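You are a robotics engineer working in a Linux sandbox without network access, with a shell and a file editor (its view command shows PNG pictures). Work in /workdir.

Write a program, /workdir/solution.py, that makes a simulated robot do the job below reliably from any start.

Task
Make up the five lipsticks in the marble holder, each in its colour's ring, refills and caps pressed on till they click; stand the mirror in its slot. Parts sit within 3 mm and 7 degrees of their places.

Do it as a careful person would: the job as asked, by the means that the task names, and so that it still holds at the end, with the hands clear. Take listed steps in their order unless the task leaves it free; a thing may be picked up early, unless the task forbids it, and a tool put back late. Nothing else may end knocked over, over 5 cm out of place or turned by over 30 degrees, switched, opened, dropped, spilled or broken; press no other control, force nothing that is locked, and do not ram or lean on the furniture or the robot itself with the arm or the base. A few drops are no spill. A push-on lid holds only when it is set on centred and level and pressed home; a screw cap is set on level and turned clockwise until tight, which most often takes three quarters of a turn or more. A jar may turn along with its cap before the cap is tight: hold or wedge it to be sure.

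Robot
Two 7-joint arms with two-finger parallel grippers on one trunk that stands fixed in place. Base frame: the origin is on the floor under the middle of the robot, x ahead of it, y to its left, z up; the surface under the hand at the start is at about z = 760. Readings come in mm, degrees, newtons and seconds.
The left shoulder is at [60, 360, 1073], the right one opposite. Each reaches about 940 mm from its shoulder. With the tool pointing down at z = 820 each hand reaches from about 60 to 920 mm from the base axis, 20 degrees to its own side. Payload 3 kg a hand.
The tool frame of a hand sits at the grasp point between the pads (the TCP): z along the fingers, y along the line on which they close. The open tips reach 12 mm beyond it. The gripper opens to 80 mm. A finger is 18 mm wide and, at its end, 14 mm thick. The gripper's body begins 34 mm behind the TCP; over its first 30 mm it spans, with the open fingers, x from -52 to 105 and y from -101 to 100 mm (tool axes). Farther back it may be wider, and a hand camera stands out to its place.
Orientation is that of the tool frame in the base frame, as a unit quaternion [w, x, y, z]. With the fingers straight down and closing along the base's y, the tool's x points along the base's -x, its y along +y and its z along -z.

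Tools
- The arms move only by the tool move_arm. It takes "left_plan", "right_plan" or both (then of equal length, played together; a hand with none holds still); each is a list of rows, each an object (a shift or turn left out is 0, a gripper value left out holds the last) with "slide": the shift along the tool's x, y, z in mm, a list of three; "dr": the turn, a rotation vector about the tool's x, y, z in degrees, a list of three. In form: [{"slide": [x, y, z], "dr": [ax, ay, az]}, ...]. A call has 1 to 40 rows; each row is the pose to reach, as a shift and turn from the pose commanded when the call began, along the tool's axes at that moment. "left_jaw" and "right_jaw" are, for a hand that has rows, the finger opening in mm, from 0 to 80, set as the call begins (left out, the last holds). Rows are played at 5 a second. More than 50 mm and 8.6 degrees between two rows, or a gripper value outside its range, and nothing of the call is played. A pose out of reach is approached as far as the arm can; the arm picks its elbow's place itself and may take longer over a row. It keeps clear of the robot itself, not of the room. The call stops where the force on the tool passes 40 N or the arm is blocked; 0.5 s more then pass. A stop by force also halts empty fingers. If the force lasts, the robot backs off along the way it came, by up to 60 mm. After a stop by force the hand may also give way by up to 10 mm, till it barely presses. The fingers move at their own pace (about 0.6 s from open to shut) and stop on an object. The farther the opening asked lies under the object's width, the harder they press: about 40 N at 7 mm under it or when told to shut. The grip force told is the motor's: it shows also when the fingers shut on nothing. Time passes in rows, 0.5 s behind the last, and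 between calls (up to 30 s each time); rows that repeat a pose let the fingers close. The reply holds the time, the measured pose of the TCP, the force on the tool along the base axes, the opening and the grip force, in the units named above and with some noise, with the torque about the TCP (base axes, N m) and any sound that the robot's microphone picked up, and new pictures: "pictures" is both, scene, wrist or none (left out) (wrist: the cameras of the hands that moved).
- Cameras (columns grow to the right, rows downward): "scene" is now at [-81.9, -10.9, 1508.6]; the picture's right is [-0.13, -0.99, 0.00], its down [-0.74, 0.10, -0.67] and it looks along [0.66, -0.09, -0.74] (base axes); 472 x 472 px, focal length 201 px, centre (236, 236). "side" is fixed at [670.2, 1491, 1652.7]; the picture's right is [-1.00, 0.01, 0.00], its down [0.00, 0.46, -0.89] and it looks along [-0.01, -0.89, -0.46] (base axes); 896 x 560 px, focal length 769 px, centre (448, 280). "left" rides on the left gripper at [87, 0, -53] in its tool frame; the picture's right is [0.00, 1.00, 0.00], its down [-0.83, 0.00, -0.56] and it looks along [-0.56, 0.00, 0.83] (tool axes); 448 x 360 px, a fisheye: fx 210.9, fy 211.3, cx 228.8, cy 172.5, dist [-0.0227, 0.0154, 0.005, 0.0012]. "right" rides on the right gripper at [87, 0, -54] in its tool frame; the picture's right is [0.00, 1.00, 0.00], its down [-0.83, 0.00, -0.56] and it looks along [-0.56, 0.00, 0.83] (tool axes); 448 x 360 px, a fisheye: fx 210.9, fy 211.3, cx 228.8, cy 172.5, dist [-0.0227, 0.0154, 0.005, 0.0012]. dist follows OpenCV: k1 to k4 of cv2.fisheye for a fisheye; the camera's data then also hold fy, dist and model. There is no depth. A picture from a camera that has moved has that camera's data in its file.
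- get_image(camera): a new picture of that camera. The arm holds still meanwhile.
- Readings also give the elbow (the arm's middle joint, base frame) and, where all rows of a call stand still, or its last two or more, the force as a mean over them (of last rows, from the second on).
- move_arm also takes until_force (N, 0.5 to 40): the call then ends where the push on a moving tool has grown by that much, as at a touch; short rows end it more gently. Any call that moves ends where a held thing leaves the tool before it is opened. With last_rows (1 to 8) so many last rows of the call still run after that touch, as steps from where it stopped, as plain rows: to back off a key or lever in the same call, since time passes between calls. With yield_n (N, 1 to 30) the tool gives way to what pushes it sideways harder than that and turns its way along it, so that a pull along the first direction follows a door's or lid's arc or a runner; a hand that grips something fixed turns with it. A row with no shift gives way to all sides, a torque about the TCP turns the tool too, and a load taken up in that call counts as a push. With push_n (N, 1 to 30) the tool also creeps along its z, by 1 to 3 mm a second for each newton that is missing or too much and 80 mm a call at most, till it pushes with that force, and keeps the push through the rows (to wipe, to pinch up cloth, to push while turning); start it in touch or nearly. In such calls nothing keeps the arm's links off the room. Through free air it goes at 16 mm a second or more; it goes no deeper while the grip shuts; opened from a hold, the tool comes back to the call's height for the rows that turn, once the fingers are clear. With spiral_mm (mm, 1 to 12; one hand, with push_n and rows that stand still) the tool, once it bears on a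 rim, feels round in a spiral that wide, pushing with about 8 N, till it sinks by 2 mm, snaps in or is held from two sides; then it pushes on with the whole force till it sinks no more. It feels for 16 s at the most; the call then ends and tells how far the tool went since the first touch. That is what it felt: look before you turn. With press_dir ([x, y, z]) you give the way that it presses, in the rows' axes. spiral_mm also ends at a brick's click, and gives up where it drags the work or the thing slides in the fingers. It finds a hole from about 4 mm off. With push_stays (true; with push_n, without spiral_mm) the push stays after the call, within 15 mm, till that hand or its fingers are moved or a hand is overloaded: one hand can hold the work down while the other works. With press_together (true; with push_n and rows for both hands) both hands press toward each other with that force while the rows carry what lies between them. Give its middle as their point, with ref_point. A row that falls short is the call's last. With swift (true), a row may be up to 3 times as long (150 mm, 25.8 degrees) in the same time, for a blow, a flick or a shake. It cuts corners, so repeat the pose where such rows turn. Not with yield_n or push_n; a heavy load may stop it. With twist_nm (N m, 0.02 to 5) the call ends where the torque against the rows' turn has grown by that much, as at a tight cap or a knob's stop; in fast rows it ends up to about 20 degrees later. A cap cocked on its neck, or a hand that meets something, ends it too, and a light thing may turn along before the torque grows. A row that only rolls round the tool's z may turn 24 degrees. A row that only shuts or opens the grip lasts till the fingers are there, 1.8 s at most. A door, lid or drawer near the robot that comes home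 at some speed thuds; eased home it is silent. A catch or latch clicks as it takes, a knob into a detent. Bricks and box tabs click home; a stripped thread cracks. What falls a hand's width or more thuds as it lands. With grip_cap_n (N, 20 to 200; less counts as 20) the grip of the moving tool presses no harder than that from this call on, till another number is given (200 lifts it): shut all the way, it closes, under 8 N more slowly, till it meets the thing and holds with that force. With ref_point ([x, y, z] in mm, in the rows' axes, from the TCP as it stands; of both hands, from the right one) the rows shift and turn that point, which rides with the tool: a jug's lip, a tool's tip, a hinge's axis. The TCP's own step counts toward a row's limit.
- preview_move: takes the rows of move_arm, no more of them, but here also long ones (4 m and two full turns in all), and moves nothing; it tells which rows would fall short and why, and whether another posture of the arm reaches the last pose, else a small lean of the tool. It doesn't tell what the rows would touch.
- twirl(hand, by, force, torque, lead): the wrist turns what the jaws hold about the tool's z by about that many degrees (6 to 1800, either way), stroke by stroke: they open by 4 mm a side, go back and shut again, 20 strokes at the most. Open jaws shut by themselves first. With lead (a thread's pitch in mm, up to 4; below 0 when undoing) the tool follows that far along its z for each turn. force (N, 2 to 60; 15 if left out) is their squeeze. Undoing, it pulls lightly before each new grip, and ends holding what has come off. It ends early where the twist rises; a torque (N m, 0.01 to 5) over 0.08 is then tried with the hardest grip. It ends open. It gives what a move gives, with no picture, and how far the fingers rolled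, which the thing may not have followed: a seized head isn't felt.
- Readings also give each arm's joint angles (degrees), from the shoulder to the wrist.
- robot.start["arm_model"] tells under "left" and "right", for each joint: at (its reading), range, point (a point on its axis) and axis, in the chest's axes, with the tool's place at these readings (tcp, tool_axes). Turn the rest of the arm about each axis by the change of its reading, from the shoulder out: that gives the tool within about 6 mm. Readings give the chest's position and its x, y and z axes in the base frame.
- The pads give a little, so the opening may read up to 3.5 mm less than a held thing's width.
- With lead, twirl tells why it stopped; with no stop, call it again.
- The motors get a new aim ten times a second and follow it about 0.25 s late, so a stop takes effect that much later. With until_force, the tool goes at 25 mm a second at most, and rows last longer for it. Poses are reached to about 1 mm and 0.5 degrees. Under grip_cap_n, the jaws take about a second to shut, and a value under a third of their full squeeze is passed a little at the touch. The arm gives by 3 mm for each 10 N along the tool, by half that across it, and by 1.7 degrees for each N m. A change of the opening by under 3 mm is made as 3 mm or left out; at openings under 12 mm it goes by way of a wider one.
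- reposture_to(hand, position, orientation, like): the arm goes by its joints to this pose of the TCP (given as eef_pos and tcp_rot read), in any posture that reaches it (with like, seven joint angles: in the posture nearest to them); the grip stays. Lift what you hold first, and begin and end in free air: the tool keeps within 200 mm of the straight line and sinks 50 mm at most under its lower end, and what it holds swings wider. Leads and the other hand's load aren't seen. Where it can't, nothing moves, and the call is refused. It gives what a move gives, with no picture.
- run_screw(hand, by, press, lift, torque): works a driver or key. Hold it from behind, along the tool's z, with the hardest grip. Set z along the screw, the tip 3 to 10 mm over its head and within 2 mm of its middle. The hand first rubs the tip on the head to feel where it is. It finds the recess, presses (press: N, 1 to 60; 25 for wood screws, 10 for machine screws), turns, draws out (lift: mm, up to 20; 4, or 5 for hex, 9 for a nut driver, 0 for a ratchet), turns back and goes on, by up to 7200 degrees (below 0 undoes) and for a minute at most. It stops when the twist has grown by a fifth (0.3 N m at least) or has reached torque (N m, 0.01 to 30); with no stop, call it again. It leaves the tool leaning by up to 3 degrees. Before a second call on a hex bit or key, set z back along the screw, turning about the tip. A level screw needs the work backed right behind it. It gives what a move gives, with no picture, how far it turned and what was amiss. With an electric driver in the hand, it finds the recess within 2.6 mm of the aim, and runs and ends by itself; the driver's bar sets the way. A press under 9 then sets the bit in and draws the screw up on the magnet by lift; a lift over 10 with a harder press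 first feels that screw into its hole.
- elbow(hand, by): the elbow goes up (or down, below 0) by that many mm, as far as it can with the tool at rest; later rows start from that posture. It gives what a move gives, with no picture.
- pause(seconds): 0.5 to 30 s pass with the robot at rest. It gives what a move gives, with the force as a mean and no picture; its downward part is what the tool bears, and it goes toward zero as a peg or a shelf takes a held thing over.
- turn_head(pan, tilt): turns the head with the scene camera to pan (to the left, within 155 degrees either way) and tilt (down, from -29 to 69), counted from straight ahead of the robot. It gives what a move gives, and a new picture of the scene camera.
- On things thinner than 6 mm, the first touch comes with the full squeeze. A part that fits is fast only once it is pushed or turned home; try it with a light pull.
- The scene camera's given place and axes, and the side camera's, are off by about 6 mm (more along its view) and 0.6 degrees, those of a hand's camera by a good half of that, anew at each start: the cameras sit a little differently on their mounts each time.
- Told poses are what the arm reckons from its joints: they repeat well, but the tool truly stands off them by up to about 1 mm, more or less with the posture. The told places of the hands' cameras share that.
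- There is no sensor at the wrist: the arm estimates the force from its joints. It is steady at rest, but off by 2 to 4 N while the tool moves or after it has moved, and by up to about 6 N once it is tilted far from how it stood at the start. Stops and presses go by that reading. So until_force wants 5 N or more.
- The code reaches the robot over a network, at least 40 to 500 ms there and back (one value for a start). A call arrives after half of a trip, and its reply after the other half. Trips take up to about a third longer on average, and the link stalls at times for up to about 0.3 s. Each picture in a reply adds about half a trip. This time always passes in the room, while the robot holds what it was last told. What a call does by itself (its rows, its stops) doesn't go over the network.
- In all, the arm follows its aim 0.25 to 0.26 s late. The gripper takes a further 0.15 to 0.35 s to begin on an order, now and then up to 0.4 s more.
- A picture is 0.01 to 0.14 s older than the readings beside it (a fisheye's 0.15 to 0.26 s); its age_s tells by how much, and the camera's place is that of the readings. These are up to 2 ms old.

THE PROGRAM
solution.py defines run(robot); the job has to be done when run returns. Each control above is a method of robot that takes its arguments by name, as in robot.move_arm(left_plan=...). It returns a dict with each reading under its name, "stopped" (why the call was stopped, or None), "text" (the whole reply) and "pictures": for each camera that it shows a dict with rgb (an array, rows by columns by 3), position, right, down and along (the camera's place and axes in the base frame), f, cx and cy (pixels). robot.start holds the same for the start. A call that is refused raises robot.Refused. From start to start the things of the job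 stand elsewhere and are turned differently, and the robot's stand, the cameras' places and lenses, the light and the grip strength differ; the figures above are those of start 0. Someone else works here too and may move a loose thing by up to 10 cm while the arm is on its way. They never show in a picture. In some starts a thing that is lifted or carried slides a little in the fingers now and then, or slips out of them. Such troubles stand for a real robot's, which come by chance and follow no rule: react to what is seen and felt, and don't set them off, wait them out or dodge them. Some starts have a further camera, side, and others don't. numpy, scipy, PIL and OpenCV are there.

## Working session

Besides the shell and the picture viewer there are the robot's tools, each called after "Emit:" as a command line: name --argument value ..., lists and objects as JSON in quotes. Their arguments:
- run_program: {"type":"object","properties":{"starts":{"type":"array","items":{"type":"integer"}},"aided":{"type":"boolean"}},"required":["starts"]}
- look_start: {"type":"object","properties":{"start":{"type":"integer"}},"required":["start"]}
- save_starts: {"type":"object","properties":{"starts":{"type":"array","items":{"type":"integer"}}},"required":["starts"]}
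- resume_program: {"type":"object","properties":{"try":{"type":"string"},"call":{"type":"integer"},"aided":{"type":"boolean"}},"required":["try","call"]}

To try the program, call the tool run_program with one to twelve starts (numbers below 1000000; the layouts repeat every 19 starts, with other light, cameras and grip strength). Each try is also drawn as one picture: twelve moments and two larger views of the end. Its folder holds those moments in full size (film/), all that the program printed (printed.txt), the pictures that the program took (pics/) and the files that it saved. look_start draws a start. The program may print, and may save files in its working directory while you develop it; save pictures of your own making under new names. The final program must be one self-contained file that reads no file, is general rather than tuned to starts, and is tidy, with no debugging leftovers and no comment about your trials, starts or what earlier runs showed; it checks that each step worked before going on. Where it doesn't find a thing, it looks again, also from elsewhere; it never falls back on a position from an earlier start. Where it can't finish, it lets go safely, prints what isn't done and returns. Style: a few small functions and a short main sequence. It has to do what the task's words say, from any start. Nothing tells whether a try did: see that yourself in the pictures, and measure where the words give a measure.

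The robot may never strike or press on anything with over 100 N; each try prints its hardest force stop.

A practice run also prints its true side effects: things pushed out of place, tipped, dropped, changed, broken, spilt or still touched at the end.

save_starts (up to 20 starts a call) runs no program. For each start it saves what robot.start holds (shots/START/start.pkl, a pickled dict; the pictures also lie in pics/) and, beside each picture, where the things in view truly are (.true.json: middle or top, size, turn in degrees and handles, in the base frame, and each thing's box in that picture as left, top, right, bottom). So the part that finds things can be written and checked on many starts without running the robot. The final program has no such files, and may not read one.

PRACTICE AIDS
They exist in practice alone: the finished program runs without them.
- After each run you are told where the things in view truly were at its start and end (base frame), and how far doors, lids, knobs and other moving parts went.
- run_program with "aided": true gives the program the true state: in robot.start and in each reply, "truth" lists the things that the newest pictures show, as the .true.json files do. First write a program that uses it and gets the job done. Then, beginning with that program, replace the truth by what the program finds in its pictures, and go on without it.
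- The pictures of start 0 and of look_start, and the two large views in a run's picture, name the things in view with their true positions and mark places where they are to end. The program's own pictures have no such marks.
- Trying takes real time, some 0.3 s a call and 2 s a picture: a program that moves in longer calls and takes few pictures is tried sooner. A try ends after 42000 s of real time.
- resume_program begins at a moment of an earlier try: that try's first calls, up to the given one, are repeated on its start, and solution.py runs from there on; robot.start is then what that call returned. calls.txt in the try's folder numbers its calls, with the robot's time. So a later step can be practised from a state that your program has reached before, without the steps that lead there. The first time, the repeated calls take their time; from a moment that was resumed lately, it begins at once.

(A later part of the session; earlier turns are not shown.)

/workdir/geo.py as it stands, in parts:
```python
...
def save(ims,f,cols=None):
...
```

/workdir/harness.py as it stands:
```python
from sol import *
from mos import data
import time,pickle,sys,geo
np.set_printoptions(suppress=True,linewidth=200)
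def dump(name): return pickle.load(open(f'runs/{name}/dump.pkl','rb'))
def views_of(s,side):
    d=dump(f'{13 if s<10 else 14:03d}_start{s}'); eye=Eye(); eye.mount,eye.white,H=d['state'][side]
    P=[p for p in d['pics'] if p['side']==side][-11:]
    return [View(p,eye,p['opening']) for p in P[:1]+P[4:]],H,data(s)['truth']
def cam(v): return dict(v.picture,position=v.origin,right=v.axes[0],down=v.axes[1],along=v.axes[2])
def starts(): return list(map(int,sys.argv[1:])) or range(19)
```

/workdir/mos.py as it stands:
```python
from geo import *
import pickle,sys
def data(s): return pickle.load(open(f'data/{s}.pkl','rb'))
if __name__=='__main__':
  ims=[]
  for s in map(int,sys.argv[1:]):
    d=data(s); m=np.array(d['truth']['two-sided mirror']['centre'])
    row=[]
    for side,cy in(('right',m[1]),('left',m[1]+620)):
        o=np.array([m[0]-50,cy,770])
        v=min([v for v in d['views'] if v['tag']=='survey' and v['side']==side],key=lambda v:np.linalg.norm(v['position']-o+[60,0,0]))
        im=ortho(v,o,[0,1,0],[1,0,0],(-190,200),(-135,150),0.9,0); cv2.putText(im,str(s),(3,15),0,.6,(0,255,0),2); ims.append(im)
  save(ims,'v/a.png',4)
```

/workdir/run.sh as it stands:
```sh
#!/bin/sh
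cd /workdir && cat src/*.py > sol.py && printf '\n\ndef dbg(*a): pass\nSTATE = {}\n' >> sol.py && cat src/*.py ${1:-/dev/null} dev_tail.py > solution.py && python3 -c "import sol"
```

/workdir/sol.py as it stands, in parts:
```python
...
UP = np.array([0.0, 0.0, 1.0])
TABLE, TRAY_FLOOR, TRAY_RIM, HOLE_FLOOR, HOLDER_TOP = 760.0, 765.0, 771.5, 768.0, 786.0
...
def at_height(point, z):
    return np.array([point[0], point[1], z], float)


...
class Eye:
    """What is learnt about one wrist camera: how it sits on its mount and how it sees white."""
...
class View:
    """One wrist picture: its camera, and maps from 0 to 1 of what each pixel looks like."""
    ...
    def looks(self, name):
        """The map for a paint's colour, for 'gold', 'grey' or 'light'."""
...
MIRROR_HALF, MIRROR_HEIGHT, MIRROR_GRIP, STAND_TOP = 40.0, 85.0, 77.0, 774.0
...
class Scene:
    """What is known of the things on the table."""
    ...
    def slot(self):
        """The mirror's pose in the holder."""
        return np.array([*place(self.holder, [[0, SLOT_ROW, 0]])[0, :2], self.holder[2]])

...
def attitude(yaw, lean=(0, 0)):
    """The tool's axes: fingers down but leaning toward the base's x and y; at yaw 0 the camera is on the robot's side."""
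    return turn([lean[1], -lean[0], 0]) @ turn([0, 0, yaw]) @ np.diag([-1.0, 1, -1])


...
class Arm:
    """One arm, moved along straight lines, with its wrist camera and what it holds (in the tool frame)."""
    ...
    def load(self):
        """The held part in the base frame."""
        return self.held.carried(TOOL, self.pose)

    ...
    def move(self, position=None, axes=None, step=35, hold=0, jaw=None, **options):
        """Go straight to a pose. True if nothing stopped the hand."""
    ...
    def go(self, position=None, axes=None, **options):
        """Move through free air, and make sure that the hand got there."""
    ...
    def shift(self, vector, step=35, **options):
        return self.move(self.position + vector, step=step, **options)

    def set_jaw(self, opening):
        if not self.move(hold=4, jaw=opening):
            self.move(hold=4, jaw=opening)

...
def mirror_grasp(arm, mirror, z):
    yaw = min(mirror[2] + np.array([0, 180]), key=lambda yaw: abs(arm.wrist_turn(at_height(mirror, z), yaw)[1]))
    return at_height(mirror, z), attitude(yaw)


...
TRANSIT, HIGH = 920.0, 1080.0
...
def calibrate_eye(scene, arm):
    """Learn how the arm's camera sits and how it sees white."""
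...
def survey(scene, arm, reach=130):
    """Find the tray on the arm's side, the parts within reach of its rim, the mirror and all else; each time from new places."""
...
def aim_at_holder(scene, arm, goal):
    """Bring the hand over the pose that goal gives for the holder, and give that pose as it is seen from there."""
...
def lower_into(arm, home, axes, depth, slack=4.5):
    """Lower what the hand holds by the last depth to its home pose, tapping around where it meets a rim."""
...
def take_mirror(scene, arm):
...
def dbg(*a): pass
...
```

View /workdir/v/a.png

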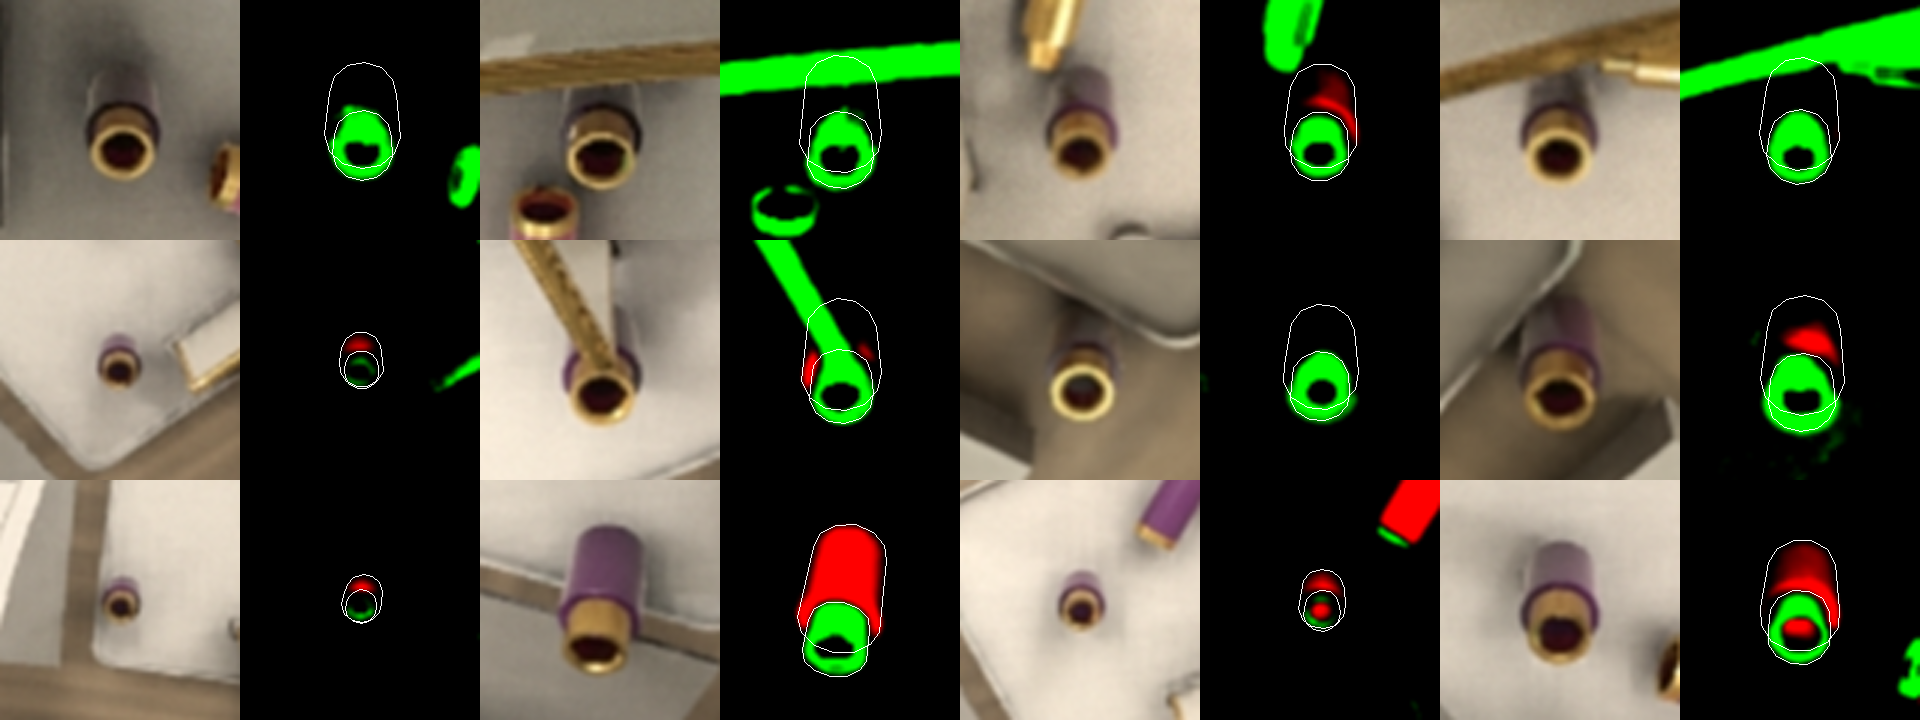

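```bash
cd /workdir && export OMP_NUM_THREADS=1 OPENBLAS_NUM_THREADS=1; for s in 22 26 27 29 31 34 30 33; do echo "-- $s"; sed -n '/^== mirror/,$p' runs/020_start$s/log.txt | grep '^mirror\|^tap\|TROUBLE' | head -9 | cut -c1-110; done; python3 - <<'E'
from harness import *
ims=[]
for s in (26,30,33):
    d=dump(f'020_start{s}'); n=[n for n in d['state']['notes'] if n['tag']=='mirror'][1]
    eye=Eye(); eye.mount,eye.white=d['state'][n['side']]
    for i in (n['pic']-1,n['pic']):
        v=View(d['pics'][i],eye,80); im=v.picture['rgb'][30:270,104:344]; g=(v.looks('gold')[30:270,104:344]*255).astype(np.uint8)
        ims+=[cv2.resize(im,None,fx=1.5,fy=1.5),cv2.resize(np.dstack([g]*3),None,fx=1.5,fy=1.5)]
geo.save(ims,'v/a.png',4)
E
```

```text
-- 22
mirror [ 569.1  -430.88   89.2 ] [ 0.21 -0.1  -0.43] 0.53
tap [-0.21  0.17 -1.  ] [-0.7  0.1  0.2] 5.1
mirror [ 449.63 -147.08  110.84] [-4.8   0.15 -0.  ] 0.51
-- 26
mirror [ 518.51 -280.94   89.84] [ 0.12  0.23 -0.23] 0.61
tap [-0.21 -0.66  0.2 ] [-0.2  0.8  1. ] 5.0
mirror [478.47  43.27 274.15] [-4.69  0.92  1.15] 0.49
-- 27
mirror [ 527.87 -423.85   89.33] [-0.71  0.46  0.71] 0.57
tap [-0.35  0.26  0.2 ] [0.7 1.5 1.6] 5.0
mirror [458.98 -91.15  96.68] [ 3.96  2.06 -1.62] 0.51
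-- 29
mirror [ 567.49 -429.49   89.79] [0.23 0.3  0.32] 0.57
tap [-0.05 -0.39 -0.3 ] [ 1.4 -2.3  0.4] 5.0
mirror [ 543.09 -110.56  257.56] [-0.72 -0.99  0.27] 0.62
-- 31
mirror [ 624.38 -314.68   95.03] [ 0.28  0.5  -0.2 ] 0.62
tap [ 0.35 -0.67  0.1 ] [-1.6 -0.8  2. ] 4.9
mirror [544.25 -17.71 301.49] [ 0.7  -0.15 -0.13] 0.58
-- 34
mirror [ 465.31 -295.67   86.13] [ 0.35 -0.44  0.32] 0.53
tap [-0.28 -0.79 -0.7 ] [ 0.5  0.1 -0.4] 5.0
mirror [401.55  -3.18  82.01] [0.47 0.38 0.16] 0.53
-- 30
mirror [ 717.51 -331.18   90.04] [-0.53  0.09 -0.05] 0.63
tap [ 0.5   0.03 -0.2 ] [-1.4  1.7  2.8] 5.0
mirror [619.16 -37.1   91.33] [ 3.22 -1.6   2.29] 0.03
TROUBLE the mirror doesn't show in its slot
mirror [607.01 -11.23  89.11] 0.15
mirror [607.23 -42.05  89.09] 0.26
mirror [607.38 -37.91  87.66] [ 0.15  4.14 -1.43] 0.4
tap [ 1.01 -0.51 14.3 ] [-1.1  1.6  1.7] 5.0
tap [-1.36  0.2  14.4 ] [-0.9  1.3  2.8] 5.0
-- 33
mirror [ 568.38 -279.42   90.08] [0.1  0.69 0.52] 0.65
tap [-0.45  0.12 17.3 ] [ 0.7 -0.7 -1.3] 4.9
tap [-0.46  0.02  0.2 ] [ 0.3  0.3 -1.5] 4.9
mirror [442.37  66.2   82.92] [-8.    0.47 -0.55] 0.42
TROUBLE the mirror doesn't show in its slot
mirror [449.7  100.04  79.5 ] 0.17
mirror [441.85  61.16  82.86] 0.24
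mirror [ 570.24 -279.26   90.68] [1.85 0.16 0.59] 0.0
TROUBLE the mirror isn't where it was
```

View /workdir/v/a.png

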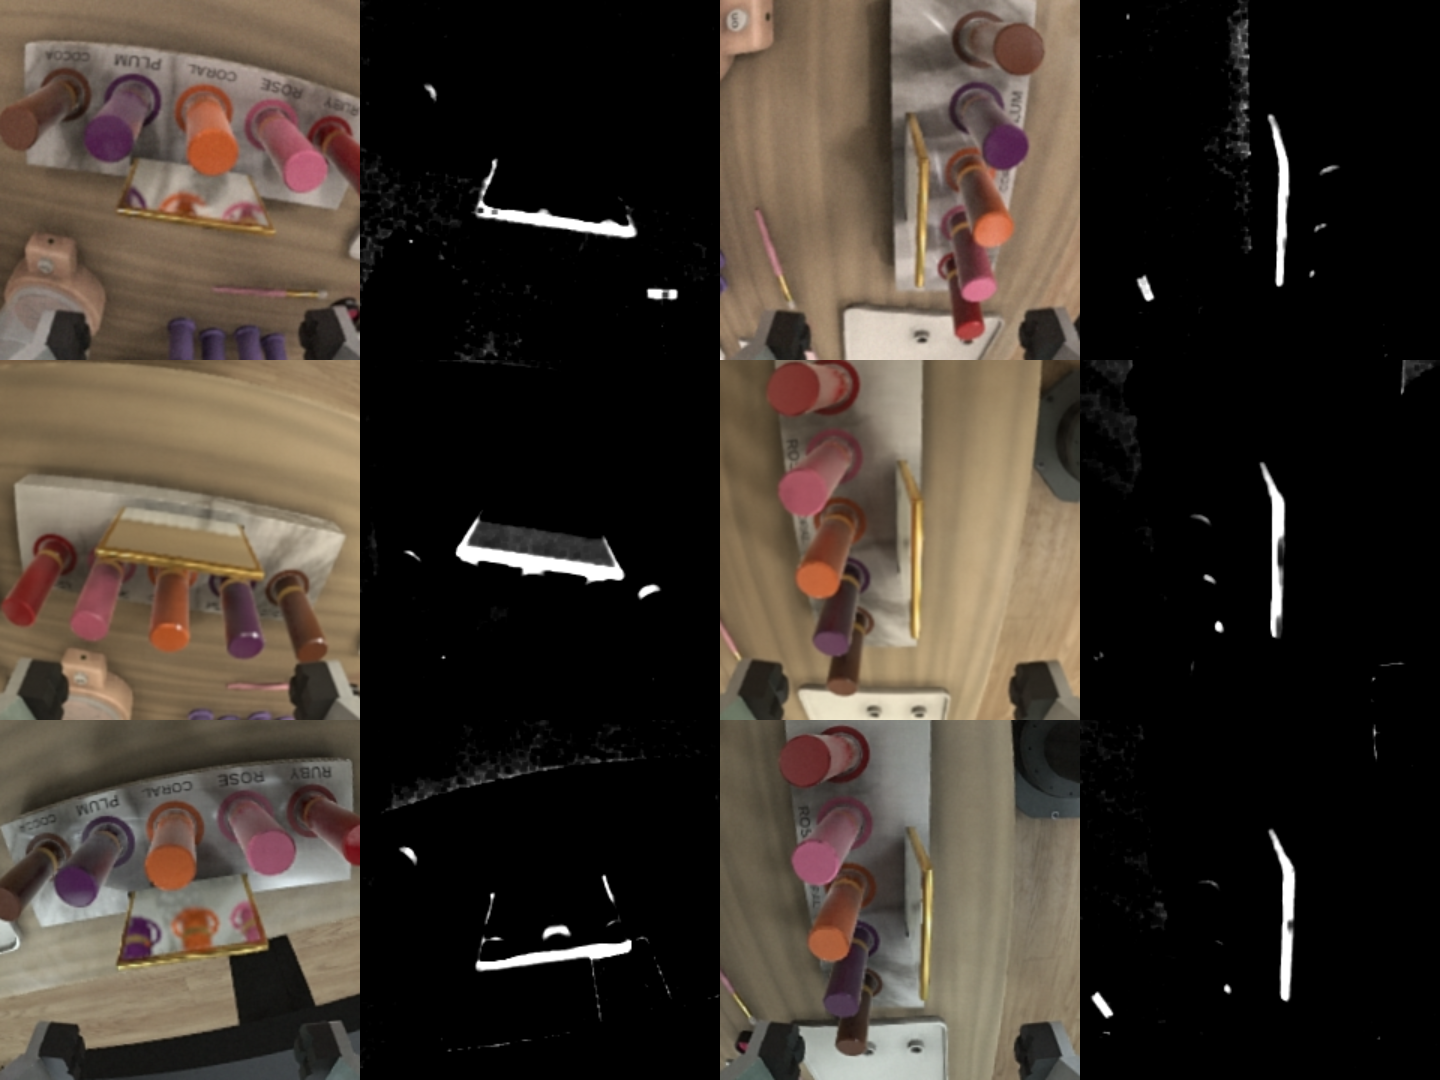

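```bash
cd /workdir && python3 - <<'E'
import json,glob
f=sorted(glob.glob('shots/0/**/*.true.json',recursive=True))[0]
d=json.load(open(f)); d=d if isinstance(d,list) else d.get('things',d)
for t in d:
    if 'mirror' in str(t) or 'holder' in str(t): print(t)
E
sed -n '/^== mirror/,$p' runs/020_start33/log.txt | head -36 | tail -20 | cut -c1-150
```

```text
{'name': 'lipstick holder', 'centre': [543.0, -139.0, 773.0], 'size': [235.0, 85.0, 26.0], 'yaw': 148.0, 'tilt': 0, 'foot_top_z': [760.0, 786.0], 'box': [89, 66, 162, 186]}
{'name': 'two-sided mirror', 'centre': [596.0, -426.0, 807.0], 'size': [80.0, 5.0, 85.0], 'yaw': -96.0, 'tilt': 0, 'foot_top_z': [765.0, 850.0], 'box': [14, 157, 48, 178]}
  #667  t1604.7 r 1 [450.1, 65.7, 868.0] F [1.1, -1.5, -2.4] w 4.9 41.0 q [ 63  23 -15 121  10  37 -42] 
  #668  t1606.9 r 19 [450.3, 66.2, 862.3] F [0.7, -0.7, -1.3] w 4.9 41.2 q [ 62  24 -15 121  10  37 -43] {'until_force': 7} stopped in row 8 (right ha
tap [-0.45  0.12 17.3 ] [ 0.7 -0.7 -1.3] 4.9
  #669  t1607.9 r 2 [450.4, 66.1, 868.8] F [0.6, -1.2, -3.2] w 4.9 41.1 q [ 63  23 -15 121  10  37 -42] 
  #670  t1608.8 r 1 [450.3, 66.1, 868.5] F [0.6, -1.2, -3.1] w 4.9 40.8 q [ 63  23 -15 121  10  37 -42] 
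  #671  t1613.2 r 19 [450.4, 66.2, 845.2] F [0.3, 0.3, -1.5] w 4.9 41.1 q [ 61  26 -14 121  11  34 -44] {'until_force': 7} stopped in row 19 (right ha
tap [-0.46  0.02  0.2 ] [ 0.3  0.3 -1.5] 4.9
  #672  t1615.3 r 5 [450.3, 66.4, 845.2] F [0.6, -0.5, -0.9] w 16.1 0.1 q [ 61  26 -14 121  11  34 -44] {'right_jaw': 16.0}
  #673  t1616.8 r 4 [450.2, 66.2, 919.5] F [1.5, -1.8, -3.0] w 16.1 0.0 q [ 62  17 -15 121   7  43 -41] 
  #674  t1620.1 r 13 [450.4, 65.7, 920.4] F [1.9, -1.0, -0.6] w 80.1 0.2 q [  52   16   -5  121    2   43 -117] pic151 {'right_jaw': 80.0}
  #675  t1623.5 r 13 [450.0, 66.1, 920.1] F [1.0, -0.8, -2.2] w 80.1 0.0 q [ 62  17 -15 121   6  43 -40] pic152 {'right_jaw': 80.0}
mirror [442.37  66.2   82.92] [-8.    0.47 -0.55] 0.42
TROUBLE the mirror doesn't show in its slot
  #676  t1624.5 l 1 [462.0, 393.8, 1079.9] F [1.8, -1.2, -0.8] w 37.7 0.1 q [ 12 -27 -16 143  -8  63 -88] 
  #677  t1625.3 r 1 [450.0, 66.1, 920.1] F [1.1, -0.6, -2.4] w 80.1 0.0 q [ 62  17 -15 121   6  43 -40] 
  #678  t1629.2 r 12 [462.0, -300.4, 1079.3] F [-0.5, -0.9, -2.7] w 80.1 0.0 q [ 43 -30 -32 143 -16  64 -68] 
  #679  t1632.5 l 13 [451.0, 65.7, 919.8] F [2.0, -0.6, 0.5] w 79.8 0.1 q [ 19   4  18 139  -2  37  32] pic153 {'left_jaw': 80.0}
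holder [482.46  63.64  83.72] [1.79 1.36 0.24] 0.65
  #680  t1635.5 l 11 [462.5, 394.3, 1080.3] F [2.6, -1.0, -0.5] w 79.8 0.0 q [ 11 -27 -15 143  -7  62 -89] 
  #681  t1639.8 r 14 [451.2, 65.3, 918.5] F [1.0, 0.2, -2.1] w 80.1 0.0 q [ 57  17 -10 121   4  43  51] pic154 {'right_jaw': 80.0}
```

```bash
cd /workdir && export OMP_NUM_THREADS=1 OPENBLAS_NUM_THREADS=1; cat > tmp_main.py <<'E'


def run(robot):
    scene, arms = Scene(), {side: Arm(robot, side) for side in ("left", "right")}
    for arm in arms.values():
        arm.go(at_height(arm.position, HIGH))
        arm.go(np.array([480, 330 * arm.sign, HIGH]), attitude(0))
    arm = arms['right']
    calibrate_eye(scene, arm); survey(scene, arm)
    def tilt(tag):
        arm.move(hold=3, pictures='wrist')
        for t in arm.reply.get('truth', []):
            if 'mirror' in t['name']: dbg('TILT', tag, t['tilt'], np.array(t['centre']) - at_height(scene.slot(), 810.5), arm.opening)
    take_mirror(scene, arm)
    home, axes = aim_at_holder(scene, arm, lambda: mirror_grasp(arm, scene.slot(), HOLE_FLOOR + MIRROR_GRIP))
    for v, dy in zip('AABBCCDDAC', [0, .6, 0, .6, 0, .6, 0, .6, -.6, -.6]):
        lower_into(arm, home + dy * axes[:, 1], axes, 18, 13)
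        if v in 'BD': arm.shift(1.2 * UP, hold=2)
        if v in 'AB': arm.set_jaw(16); tilt(v + ' open')
        if v == 'C': arm.set_jaw(16); tilt(v + ' open'); arm.set_jaw(9); tilt(v + ' narrow')
        if v == 'D': arm.set_jaw(9); tilt(v + ' narrow')
        arm.shift(30 * UP, 4); tilt(v + ' up')
        arm.move(home, axes, step=5, jaw=26, hold=1) if arm.set_jaw(26) is None else 0
        arm.set_jaw(0); arm.shift(30 * UP, 4)
E
./run.sh tmp_main.py
```

```text
(no output)
```

Emit:
run_program --starts '[33,30]' --aided true

```text
start 33: the program ran to its end; ended at 334 s after 161 calls; force stops 0; side effects: lip mirror is still touched; picture: runs/021_start33/film.png
truly, at the start (base frame, mm): lipstick holder middle [481.0, 63.0, 773.0], turned 83.0 degrees; red lipstick case middle [412.0, 478.0, 780.0], turned -109.0 degrees; pink lipstick case middle [577.0, -380.0, 785.0], turned -72.0 degrees; orange lipstick case middle [483.0, 381.0, 785.0], turned 49.0 degrees; purple lipstick case middle [564.0, -141.0, 780.0], turned -173.0 degrees; brown lipstick case middle [570.0, 257.0, 785.0], turned 140.0 degrees; two-sided mirror middle [568.0, -280.0, 807.0], turned -90.0 degrees; red lipstick refill middle [536.0, -372.0, 773.0], turned -9.0 degrees; pink lipstick refill middle [550.0, 463.0, 788.0], turned -15.0 degrees; orange lipstick refill middle [450.0, -217.0, 773.0], turned 42.0 degrees; purple lipstick refill middle [571.0, 387.0, 773.0], turned 171.0 degrees; brown lipstick refill middle [543.0, 352.0, 773.0], turned 26.0 degrees; red lipstick cap middle [480.0, 324.0, 776.0], turned 45.0 degrees; pink lipstick cap middle [498.0, -241.0, 776.0], turned 60.0 degrees; orange lipstick cap middle [592.0, 302.0, 776.0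], turned -82.0 degrees; purple lipstick cap middle [517.0, -319.0, 776.0], turned -10.0 degrees
truly, at the end (base frame, mm): lipstick holder middle [481.0, 63.0, 773.0], turned 83.0 degrees; red lipstick case middle [412.0, 478.0, 780.0], turned -109.0 degrees; pink lipstick case middle [577.0, -380.0, 785.0], turned -72.0 degrees; orange lipstick case middle [483.0, 381.0, 785.0], turned 49.0 degrees; purple lipstick case middle [564.0, -141.0, 780.0], turned -173.0 degrees; brown lipstick case middle [570.0, 257.0, 785.0], turned 140.0 degrees; two-sided mirror middle [451.0, 67.0, 841.0], turned -97.0 degrees; red lipstick refill middle [536.0, -372.0, 773.0], turned -9.0 degrees; pink lipstick refill middle [550.0, 463.0, 788.0], turned -15.0 degrees; orange lipstick refill middle [450.0, -217.0, 773.0], turned 42.0 degrees; purple lipstick refill middle [571.0, 387.0, 773.0], turned 171.0 degrees; brown lipstick refill middle [543.0, 352.0, 773.0], turned 26.0 degrees; red lipstick cap middle [480.0, 324.0, 776.0], turned 45.0 degrees; pink lipstick cap middle [498.0, -241.0, 776.0], turned 60.0 degrees; orange lipstick cap middle [592.0, 302.0, 776.0], turned -82.0 degrees; purple lipstick cap middle [517.0, -319.0, 776.0], turned -10.0 degrees

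start 30: the program ran to its end; ended at 201 s after 119 calls; force stops 0; side effects: lip mirror is still touched; picture: runs/021_start30/film.png
truly, at the start (base frame, mm): lipstick holder middle [646.0, -35.0, 773.0], turned 89.0 degrees; red lipstick case middle [699.0, 342.0, 785.0], turned -36.0 degrees; pink lipstick case middle [640.0, -386.0, 785.0], turned -40.0 degrees; orange lipstick case middle [722.0, 246.0, 785.0], turned -93.0 degrees; purple lipstick case middle [606.0, -192.0, 780.0], turned 161.0 degrees; brown lipstick case middle [620.0, 408.0, 785.0], turned -96.0 degrees; two-sided mirror middle [718.0, -330.0, 807.0], turned -90.0 degrees; red lipstick refill middle [596.0, -336.0, 773.0], turned -20.0 degrees; pink lipstick refill middle [584.0, 361.0, 773.0], turned -3.0 degrees; orange lipstick refill middle [688.0, -274.0, 773.0], turned 17.0 degrees; purple lipstick refill middle [760.0, 162.0, 768.0], turned 121.0 degrees; brown lipstick refill middle [583.0, 263.0, 773.0], turned -18.0 degrees; red lipstick cap middle [607.0, 324.0, 776.0], turned -79.0 degrees; pink lipstick cap middle [633.0, -429.0, 776.0], turned 163.0 degrees; orange lipstick cap middle [713.0, 292.0, 776.0], turned -165.0 degrees; purple lipstick cap middle [774.0, -386.0, 771.0], turned -68.0 degrees
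truly, at the end (base frame, mm): lipstick holder middle [646.0, -35.0, 773.0], turned 89.0 degrees; red lipstick case middle [699.0, 342.0, 785.0], turned -36.0 degrees; pink lipstick case middle [640.0, -386.0, 785.0], turned -40.0 degrees; orange lipstick case middle [722.0, 246.0, 785.0], turned -93.0 degrees; purple lipstick case middle [606.0, -192.0, 780.0], turned 161.0 degrees; brown lipstick case middle [620.0, 408.0, 785.0], turned -96.0 degrees; two-sided mirror middle [614.0, -33.0, 854.0], turned -91.0 degrees; red lipstick refill middle [595.0, -336.0, 773.0], turned -20.0 degrees; pink lipstick refill middle [584.0, 361.0, 773.0], turned -3.0 degrees; orange lipstick refill middle [687.0, -274.0, 773.0], turned 17.0 degrees; purple lipstick refill middle [760.0, 162.0, 768.0], turned 121.0 degrees; brown lipstick refill middle [583.0, 263.0, 773.0], turned -18.0 degrees; red lipstick cap middle [607.0, 324.0, 776.0], turned -79.0 degrees; pink lipstick cap middle [633.0, -429.0, 776.0], turned 70.0 degrees; orange lipstick cap middle [713.0, 292.0, 776.0], turned -165.0 degrees; purple lipstick cap middle [774.0, -386.0, 771.0], turned -68.0 degrees
CRASH <run_path>.Trouble: it doesn't go in
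```

```bash
cd /workdir; for s in 33 30; do grep '^TILT\|^tap\|^mirror\|^holder' runs/021_start$s/log.txt | cut -c1-100 | head -48; done
```

```text
mirror [ 568.41 -279.98   89.88] 0.43
mirror [ 568.41 -279.7    90.29] [-0.    0.28  0.41] 0.63
holder [480.59  62.26  83.59] [-0.05 -0.47  0.  ] 0.97
tap [-0.02  0.08  0.6 ] [ 0.4 -1.4 -0.2] 4.9
TILT A open 0 [-0.28  0.33 -0.5 ] 16.1
TILT A up 0 [-0.28  0.33 -0.5 ] 16.1
tap [-0.12 -0.5   0.2 ] [ 0.6 -0.8  0.5] 4.9
TILT A open 0 [-0.28  0.33  0.5 ] 16.1
TILT A up 0 [-0.28  0.33  0.5 ] 16.1
tap [-0.55 -0.16 -0.1 ] [ 1.  -1.4  1.1] 4.9
TILT B open 0 [-0.28 -0.67  0.5 ] 16.1
TILT B up 0 [-0.28 -0.67 -0.5 ] 16.1
tap [-1.17  0.02  0.1 ] [ 0.3 -0.2 -0.2] 4.9
TILT B open 0 [-0.28  0.33 -0.5 ] 16.1
TILT B up 0 [-0.28  0.33 -0.5 ] 16.1
tap [-0.42  0.13  0.1 ] [0.4 0.8 1.7] 4.9
TILT C open 0 [-0.28 -0.67  0.5 ] 16.1
TILT C narrow 0 [-0.28 -0.67 -0.5 ] 9.9
TILT C up 0 [-0.28 -0.67 -0.5 ] 9.9
tap [ 0.15  0.17 -0.  ] [ 2.3 -1.8  0.6] 4.9
TILT C open 0 [-0.28  0.33  0.5 ] 16.1
TILT C narrow 0 [-0.28  0.33 -0.5 ] 9.9
TILT C up 0 [-0.28  0.33 -0.5 ] 9.9
tap [0.12 0.47 0.3 ] [-1.1 -0.7  0.4] 4.9
TILT D narrow 0 [ 0.72  0.33 -0.5 ] 9.9
TILT D up 0 [ 0.72  0.33 -0.5 ] 9.9
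tap [-0.28 -0.08  0.3 ] [ 1.1 -0.6  1. ] 4.9
TILT D narrow 2 [-1.28  0.33  0.5 ] 9.9
TILT D up 0 [-0.28 -0.67 -0.5 ] 9.9
tap [-0.   -0.02  1.2 ] [-2.  -2.   0.8] 4.9
TILT A open 0 [-0.28  0.33 -0.5 ] 16.1
TILT A up 0 [-0.28  0.33 -0.5 ] 16.1
tap [-0.18  0.2   0.4 ] [ 1.3 -1.2  0.3] 4.9
TILT C open 0 [ 0.72  0.33 -0.5 ] 16.1
TILT C narrow 0 [ 0.72  0.33 -0.5 ] 9.9
TILT C up 0 [ 0.72  0.33 -0.5 ] 9.9
mirror [ 717.45 -331.8    90.03] 0.45
mirror [ 717.59 -331.24   89.4 ] [ 0.13  0.56 -0.63] 0.61
holder [645.54 -36.15  89.19] [-0.2   0.02 -0.06] 0.93
tap [-0.22 -0.26 -0.3 ] [ 0.3 -0.5 -0.4] 5.0
TILT A open 4 [ 1.96  1.72 -0.5 ] 15.8
TILT A up 6 [ 2.96  1.72 -0.5 ] 15.8
tap [-0.02 -0.96 13.  ] [0.5 0.  0.3] 4.0
tap [-0.91  0.15 13.  ] [ 0.1 -0.5 -0.7] 4.0
tap [ 0.5   0.63 13.6 ] [-0.2  1.5  0.8] 4.0
tap [ 0.37 -1.06 13.3 ] [ 1.   0.7 -1.3] 4.0
tap [-0.    0.54 13.1 ] [0.2 0.6 0.7] 4.0
tap [-0.62 -0.65 13.2 ] [-0.6 -0.1 -0.3] 4.0
tap [-0.9   0.65 13.1 ] [1.  0.9 0.1] 4.0
tap [ 0.39 -0.26 13.5 ] [ 0.5 -0.7  0.8] 4.0
tap [ 1.09  0.23 13.7 ] [1.1 0.8 0.5] 4.0
tap [-1.6   0.66 13.1 ] [-0.9  0.2 -0.5] 4.0
tap [ 1.3   0.42 14.1 ] [0.3 3.  0.1] 4.0
tap [-1.82 -0.93 13.  ] [ 0.6  0.8 -0.1] 4.0
tap [-1.2   0.46 13.1 ] [ 1.4  0.5 -0.5] 4.0
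tap [ 0.98 -0.87 13.4 ] [ 0.5  1.6 -0.1] 4.0
tap [ 1.9   0.81 14.3 ] [ 0.4  1.4 -0.1] 4.0
tap [-1.61 -0.04 13.2 ] [ 0.2 -0.8 -0.8] 4.0
tap [-0.24 -1.96 13.  ] [1.6 0.3 0. ] 4.0
tap [-0.28  1.84 13.2 ] [ 1.  -0.1  0.7] 4.0
tap [ 1.49 -0.18 14.  ] [ 0.5  2.  -0.2] 4.0
tap [ 0.28 -0.96 13.3 ] [-0.2  0.1  0.1] 4.0
tap [-1.59  1.36 13.  ] [ 1.  -0.6  0.8] 4.0
tap [ 0.86 -1.77 13.7 ] [-0.2  0.1 -1.6] 4.0
tap [ 1.32  1.82 13.7 ] [ 2.2  0.7 -0.5] 4.0
tap [-1.82 -0.73 13.3 ] [ 0.4 -1.3 -0.6] 4.0
```

```bash
cd /workdir && export OMP_NUM_THREADS=1; sed -n '/TILT A up/,$p' runs/021_start30/log.txt | head -12 | cut -c1-190; tail -n 22 runs/021_start30/log.txt | grep '#' | cut -c1-120
```

```text
TILT A up 6 [ 2.96  1.72 -0.5 ] 15.8
  #40  t94.9 r 5 [614.7, -35.7, 874.6] F [-0.2, 0.0, 0.3] w 26.1 0.1 q [ -3  37  36 105 -29  48 -41] {'right_jaw': 26.0}
  #41  t96.9 r 7 [614.6, -35.3, 845.1] F [0.4, -0.7, 0.4] w 26.1 0.2 q [ -1  40  34 105 -30  45 -40] {'right_jaw': 26.0}
  #42  t99.1 r 5 [614.7, -35.4, 845.2] F [1.4, -0.8, 0.5] w 5.0 26.5 q [ -1  40  34 105 -30  45 -40] {'right_jaw': 0.0}
  #43  t101.3 r 8 [615.3, -35.5, 875.4] F [0.1, -0.2, -1.0] w 4.0 25.7 q [ -2  37  36 105 -28  48 -41] 
  #44  t102.0 r 1 [614.0, -35.5, 882.3] F [0.7, -1.1, -1.3] w 4.0 26.0 q [ -3  36  36 105 -28  48 -42] 
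  #45  t102.8 r 1 [614.4, -35.4, 877.1] F [0.7, -0.1, -0.7] w 4.0 25.8 q [ -2  36  36 105 -28  48 -42] 
  #46  t103.6 r 1 [614.1, -35.3, 868.1] F [0.0, 0.2, -1.8] w 4.0 25.8 q [ -2  37  36 105 -29  47 -41] 
  #47  t106.4 r 19 [615.4, -35.7, 858.0] F [0.5, 0.0, 0.3] w 4.0 25.9 q [ -1  38  35 105 -30  46 -41] {'until_force': 7} stopped in row 11 (right hand): touch's line, as far along as the too
tap [-0.02 -0.96 13.  ] [0.5 0.  0.3] 4.0
  #48  t107.3 r 2 [615.2, -35.5, 864.5] F [0.4, -0.4, -1.0] w 4.0 25.9 q [ -2  37  35 105 -29  46 -41] 
  #49  t108.1 r 1 [614.2, -35.4, 864.3] F [0.3, 0.5, -1.8] w 4.0 25.8 q [ -2  37  35 106 -29  46 -41] 
  #112  t191.1 r 1 [612.0, -37.2, 864.7] F [1.4, 0.5, -1.4] w 4.0 26.1 q [  0  36  33 106 -27  45 -42] 
  #113  t193.2 r 17 [612.6, -37.0, 858.7] F [2.2, 0.7, -0.5] w 4.0 25.8 q [  0  37  33 106 -28  45 -42] {'until_force': 
  #114  t194.2 r 2 [611.7, -37.8, 864.6] F [0.2, 0.0, -0.7] w 4.0 26.1 q [  0  36  33 106 -27  45 -42] 
  #115  t194.9 r 1 [614.8, -35.0, 864.9] F [-0.6, -4.6, 1.2] w 4.0 25.7 q [  0  37  33 105 -27  46 -42] 
  #116  t197.2 r 17 [615.2, -33.9, 858.3] F [0.4, -1.3, -0.6] w 4.0 25.9 q [  1  37  33 105 -27  45 -42] {'until_force':
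  #117  t198.2 r 2 [615.0, -33.9, 864.3] F [-0.5, -0.5, -1.0] w 4.0 26.2 q [  0  37  33 105 -27  46 -42] 
  #118  t199.0 r 1 [613.8, -33.4, 864.2] F [0.6, -2.7, -0.9] w 4.0 25.7 q [  1  37  33 105 -27  46 -42] 
  #119  t201.0 r 7 [613.5, -33.1, 902.2] F [1.3, 0.3, -1.8] w 4.0 26.2 q [ -1  33  35 105 -24  49 -44] 
```

View /workdir/runs/021_start30/film.png

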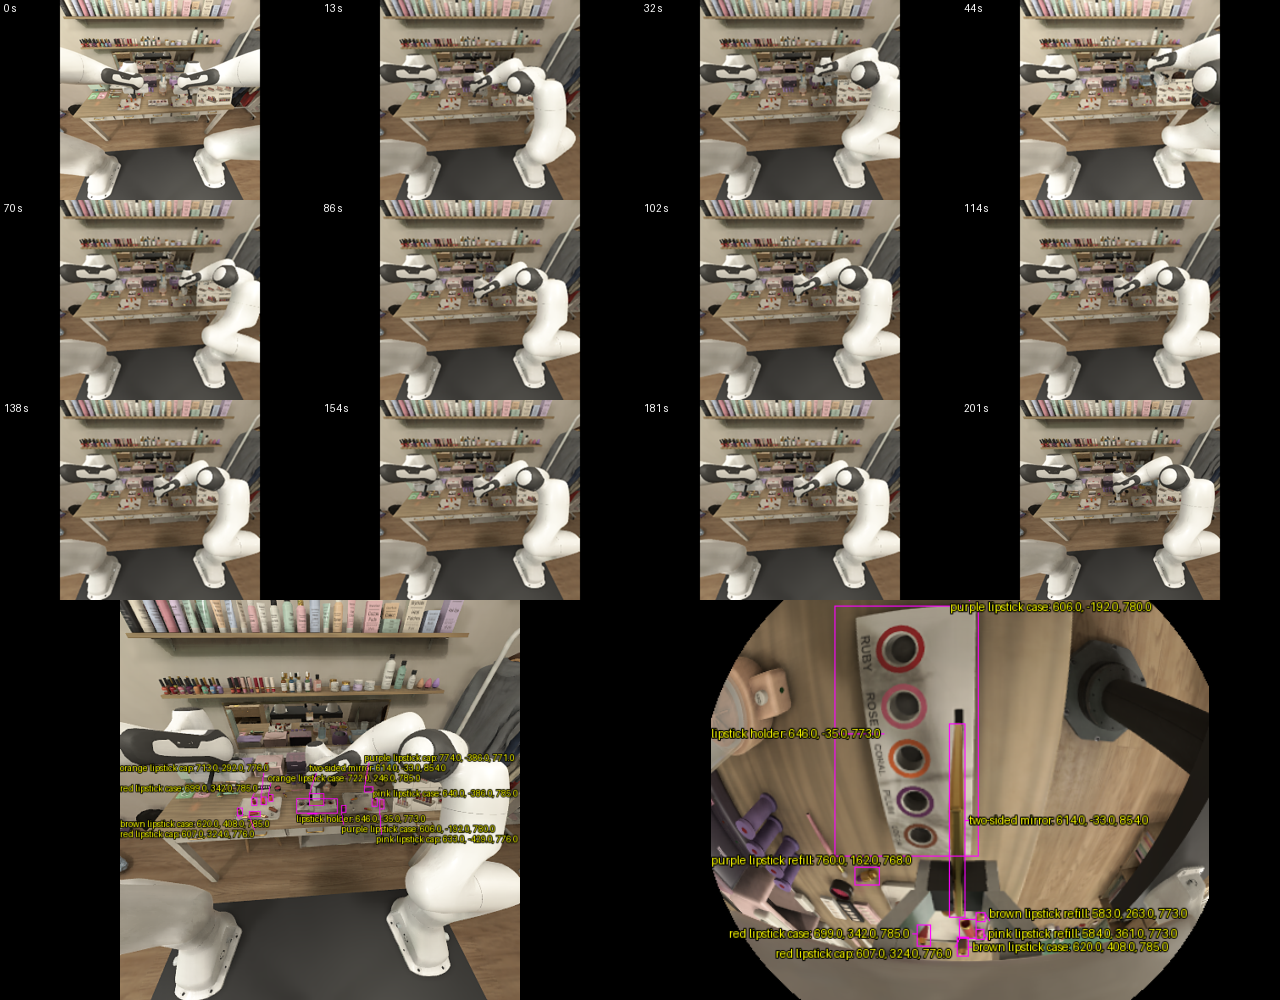

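```bash
cd /workdir && cat > lg3.py <<'E'
import sys,re
# one short line per try: notable things only
for name in sys.argv[1:]:
    out=[]; taps=[]; cur=''; n=0; first=0
    def flush():
        global n,first
        if taps:
            n+=1; first+=len(taps)==1
            if len(taps)>1: out.append(f'{cur} {len(taps)} taps '+' '.join(taps[:3])+' .. '+taps[-1]+' '+held)
        taps.clear()
    held=''
    for l in open(f'runs/{name}/log.txt'):
        l=re.sub(r'\s+',' ',l.strip()).replace('[ ','[').replace(' ]',']')
        if l.startswith('=='):
            flush(); w=l.split()+['']*5; cur=f'{w[1]} {w[2]} {w[3]} {w[4][:1]} {w[5]}'
            if w[3] in('pushed',) or w[5] and float(w[5])<-4.5: out.append(cur)
        elif l.startswith('in giver'):
            v=[float(x) for x in l[10:l.index(']')].split()]
            if max(map(abs,v))>4 or float(l.split()[-1])<.4: out.append(cur+' '+l)
        elif l.startswith('held'):
            held=l[l.index('slid'):l.index('free')] if 'free' in l else l[l.index('slid'):]
            v=[float(x) for x in held[6:held.index(']')].split()]
            if abs(v[2])>5 or abs(v[1])>1.5 or float(held.split()[-1])<.45: out.append(cur+' '+held)
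        elif l.startswith('tap'): taps.append(l[4:l.index(']')+1])
        elif l.startswith('seated') and 'case' not in l and 'False' in l: out.append(cur+' NO CLICK')
        elif l.startswith('TROUBLE'): flush(); out.append(cur+' !'+l[8:70])
        elif l.startswith('lean') or l.startswith('hang'): out.append(l)
    flush(); print('---',name,f'{first}/{n} first tap'); print('\n'.join(o[:210] for o in out[:14]))
E
python3 lg3.py 020_start23 020_start26 020_start29 020_start30 020_start32 020_start33 020_start34; for s in 22 27 31; do python3 lg3.py 020_start$s | grep -v "isn't where"; done
```

```text
--- 020_start23 10/10 first tap
purple refill pushed l -1.43
pink refill moved l -4.56
red cap passed l -0.25 !the fingers missed the red cap
--- 020_start26 15/16 first tap
orange refill pushed r -2.49
purple cap passed r -3.96 slid [0. 0.76 5.35] 0.63 
pink cap passed r -0.31 3 taps [-0.24 0.24 27.63] [-0.36 0.43 28.03] [0.42 0.1 0.73] .. [0.42 0.1 0.73] slid [-0. 1.26 1.49] 0.62 
--- 020_start29 13/16 first tap
red case in l -0.71 3 taps [0.27 -0.11 15.54] [-0.73 -0.04 16.85] [0.64 -0.49 0.14] .. [0.64 -0.49 0.14] slid [0. 0.64 -0.54] 0.76 
red refill passed r -2.53 !the fingers missed the red refill
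orange refill moved r -7.3
orange refill moved r -7.3 !there is no room for the fingers at the orange refill
orange refill moved r -7.34
purple cap passed r -1.46 3 taps [0.09 0.73 27.6] [-0.28 -0.22 27.5] [0.55 -0.16 1.] .. [0.55 -0.16 1.] slid [-0. 0.42 -0.35] 0.63 
brown cap passed l -2.18 2 taps [-0.07 -1.27 26.83] [-0.7 -0. 0.73] .. [-0.7 -0. 0.73] slid [0. 0.68 -0.41] 0.75 
red cap passed l -0.3 !the left hand was stopped: stopped in row 10 (left hand): the 
--- 020_start30 10/27 first tap
red case in l -0.81 !the left hand was stopped: stopped in row 9 (left hand): the h
pink case in r -1.03 3 taps [0.9 0.08 14.87] [1.2 0.18 14.84] [0.06 -0.02 -0.22] .. [0.06 -0.02 -0.22] slid [-0.01 0.82 0.11] 0.72 
purple case in r -0.73 !the purple case isn't where it was
red case passed l -0.28 3 taps [0.39 -0.06 14.91] [-0.51 -0.06 15.81] [0.41 0.34 -0.09] .. [0.41 0.34 -0.09] slid [0. 0.92 1.] 0.8 
pink refill passed l -1.32 !the pink refill slipped
pink refill passed l -1.41 slid [-0. 1.57 0.31] 0.78 
red cap passed l -0.58 3 taps [-0.04 -0.99 27.52] [-0.35 0.51 26.52] [-0.17 -0.69 1.02] .. [-0.17 -0.69 1.02] slid [-0. 0.95 1.23] 0.62 
orange cap passed l -0.27 3 taps [-0.83 0.1 28.56] [-1.13 -0.2 28.96] [0.55 -0.2 2.17] .. [0.55 -0.2 2.17] slid [0. 1.11 0.8] 0.75 
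brown cap passed l -1.08 3 taps [-0.16 -1.27 29.54] [-0.76 0.13 29.14] [0.15 0.33 2.75] .. [0.15 0.33 2.75] slid [-0. 0.65 -0.6] 0.79 
purple cap moved r -20.64
purple cap moved r -20.64 !there is no room for the fingers at the purple cap
purple cap moved r -5.99
purple cap passed r -3.4 3 taps [0.61 0.47 28.04] [-1.48 0.57 29.64] [0.59 -0.73 2.24] .. [0.59 -0.73 2.24] slid [0. 0.23 -1.62] 0.7 
mirror     !the mirror doesn't show in its slot
--- 020_start32 6/6 first tap
orange refill moved r -3.88 !the fingers missed the orange refill
orange refill pushed r -4.48
--- 020_start33 11/34 first tap
red case in l -0.69 2 taps [-0.33 -0.11 13.98] [-0.76 -0.07 -1.12] .. [-0.76 -0.07 -1.12] slid [-0. 0.39 1.22] 0.77 
brown case in l -0.75 3 taps [0.13 0.16 13.99] [-0.71 -0.27 13.89] [0.11 -0.54 -1.21] .. [0.11 -0.54 -1.21] slid [0. 0.55 1.51] 0.86 
pink case in r -3.58 7 taps [-2.88 0.53 13.87] [-2.98 0.03 14.25] [-1.75 0.01 15.46] .. [-0.47 0.62 -0.64] slid [0.17 -0.83 1.04] 0.81 
purple refill moved l -3.56 !the fingers missed the purple refill
pink cap passed r -1.51 2 taps [-0.88 0.32 26.72] [-0.92 0.42 0.22] .. [-0.92 0.42 0.22] slid [-0. 0.7 2.37] 0.66 
mirror     2 taps [-0.45 0.12 17.3] [-0.46 0.02 0.2] .. [-0.46 0.02 0.2] slid [0.01 -0.75 2.76] 0.66 
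mirror     !the mirror doesn't show in its slot
mirror     !the mirror isn't where it was
mirror     24 taps [0.28 -0.39 16.2] [-0.61 -0.29 16.3] [0.29 -0.29 16.] .. [-2.97 -0.75 15.7] slid [0.01 -0.75 2.76] 0.66 
mirror     !it doesn't go in
mirror     24 taps [-0.71 -0.94 19.5] [-0.48 0.35 19.5] [0.78 -0.07 19.3] .. [-2.93 -1.13 19.1] slid [0.01 -0.75 2.76] 0.66 
mirror     !it doesn't go in
mirror     24 taps [-0.51 0.05 19.1] [-0.51 0.05 19.2] [1.09 -0. 19.] .. [-2.31 -0.89 18.9] slid [0.01 -0.75 2.76] 0.66 
mirror     !it doesn't go in
--- 020_start34 12/17 first tap
pink case in r -0.89 2 taps [-0.91 -0.41 15.39] [-0.4 -0.51 -0.42] .. [-0.4 -0.51 -0.42] slid [-0. 0.44 0.22] 0.82 
brown case in l -1.17 2 taps [2.37 0.52 13.81] [-1.26 -0.21 -1.29] .. [-1.26 -0.21 -1.29] slid [-0.23 1.04 1.27] 0.81 
red refill moved r -1.6 !the red refill isn't where it was
pink refill pushed l -1.91
purple cap passed r -0.35 2 taps [-0.48 0.69 27.14] [-1.06 -0.22 0.14] .. [-1.06 -0.22 0.14] slid [-0. 1.15 1.53] 0.72 
red cap passed l -0.28 slid [-0. 0.01 -2.15] 0.41 
red cap passed l -0.28 24 taps [-0.33 0.11 44.56] [-0.36 -0.6 44.66] [0.89 0.7 44.76] .. [-2.24 -0.37 44.66] slid [-0. 0.01 -2.15] 0.41 
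red cap passed l -0.28 !it doesn't go in
pink cap passed r -0.25 in giver [2.38 1.06 -8.78] [-0. 0. 0.01] 0.53
pink cap passed r -0.25 2 taps [-0.74 0.65 27.96] [-0.58 0.58 1.16] .. [-0.58 0.58 1.16] slid [-0.01 0.64 0.7] 0.65 
--- 020_start22 10/13 first tap
pink case in r -0.69 2 taps [-0.76 -0.63 15.74] [-0.46 0.01 -0.16] .. [-0.46 0.01 -0.16] slid [-0. 0.05 0.16] 0.83 
purple case in r -0.89 !the fingers missed the purple case
red refill pushed r -2.15
red cap passed l -1.61 2 taps [0.08 -0.38 26.96] [-0.74 -0.15 -0.14] .. [-0.74 -0.15 -0.14] slid [0. -0.57 1.11] 0.7 
orange cap passed l -1.57 2 taps [-0.23 -0.06 26.74] [-1.28 -0.31 0.54] .. [-1.28 -0.31 0.54] slid [-0. -0.23 1.02] 0.66 
--- 020_start27 10/13 first tap
brown case in l -0.73 !no case shows
orange refill pushed r -3.95
orange refill passed r -1.31 3 taps [-0.64 0.63 8.16] [-0.85 0.72 8.16] [0.62 -0.06 1.56] .. [0.62 -0.06 1.56] slid [0. -0.16 -0.61] 0.88 
pink cap passed r -0.7 3 taps [-0.9 1.48 27.8] [-0.98 0.17 28.] [0.62 -0.1 1.31] .. [0.62 -0.1 1.31] slid [-0. -0.32 -0.83] 0.66 
brown cap passed l -0.26 3 taps [-0.81 0.4 30.62] [-1.4 0.3 30.81] [0.76 -0.75 3.12] .. [0.76 -0.75 3.12] slid [-0. 0.14 -2.07] 0.68 
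--- 020_start31 8/10 first tap
pink refill pushed l -1.72
red cap passed l -0.67 3 taps [0.48 -0.34 27.26] [-0.74 -0.24 28.96] [0.47 0.33 1.56] .. [0.47 0.33 1.56] slid [0. -0.39 0.38] 0.7 
pink cap passed r -0.38 3 taps [-0.33 0.14 26.55] [-0.5 0.04 25.85] [1.23 0.15 0.35] .. [1.23 0.15 0.35] slid [-0. -0.61 1.56] 0.69 
```

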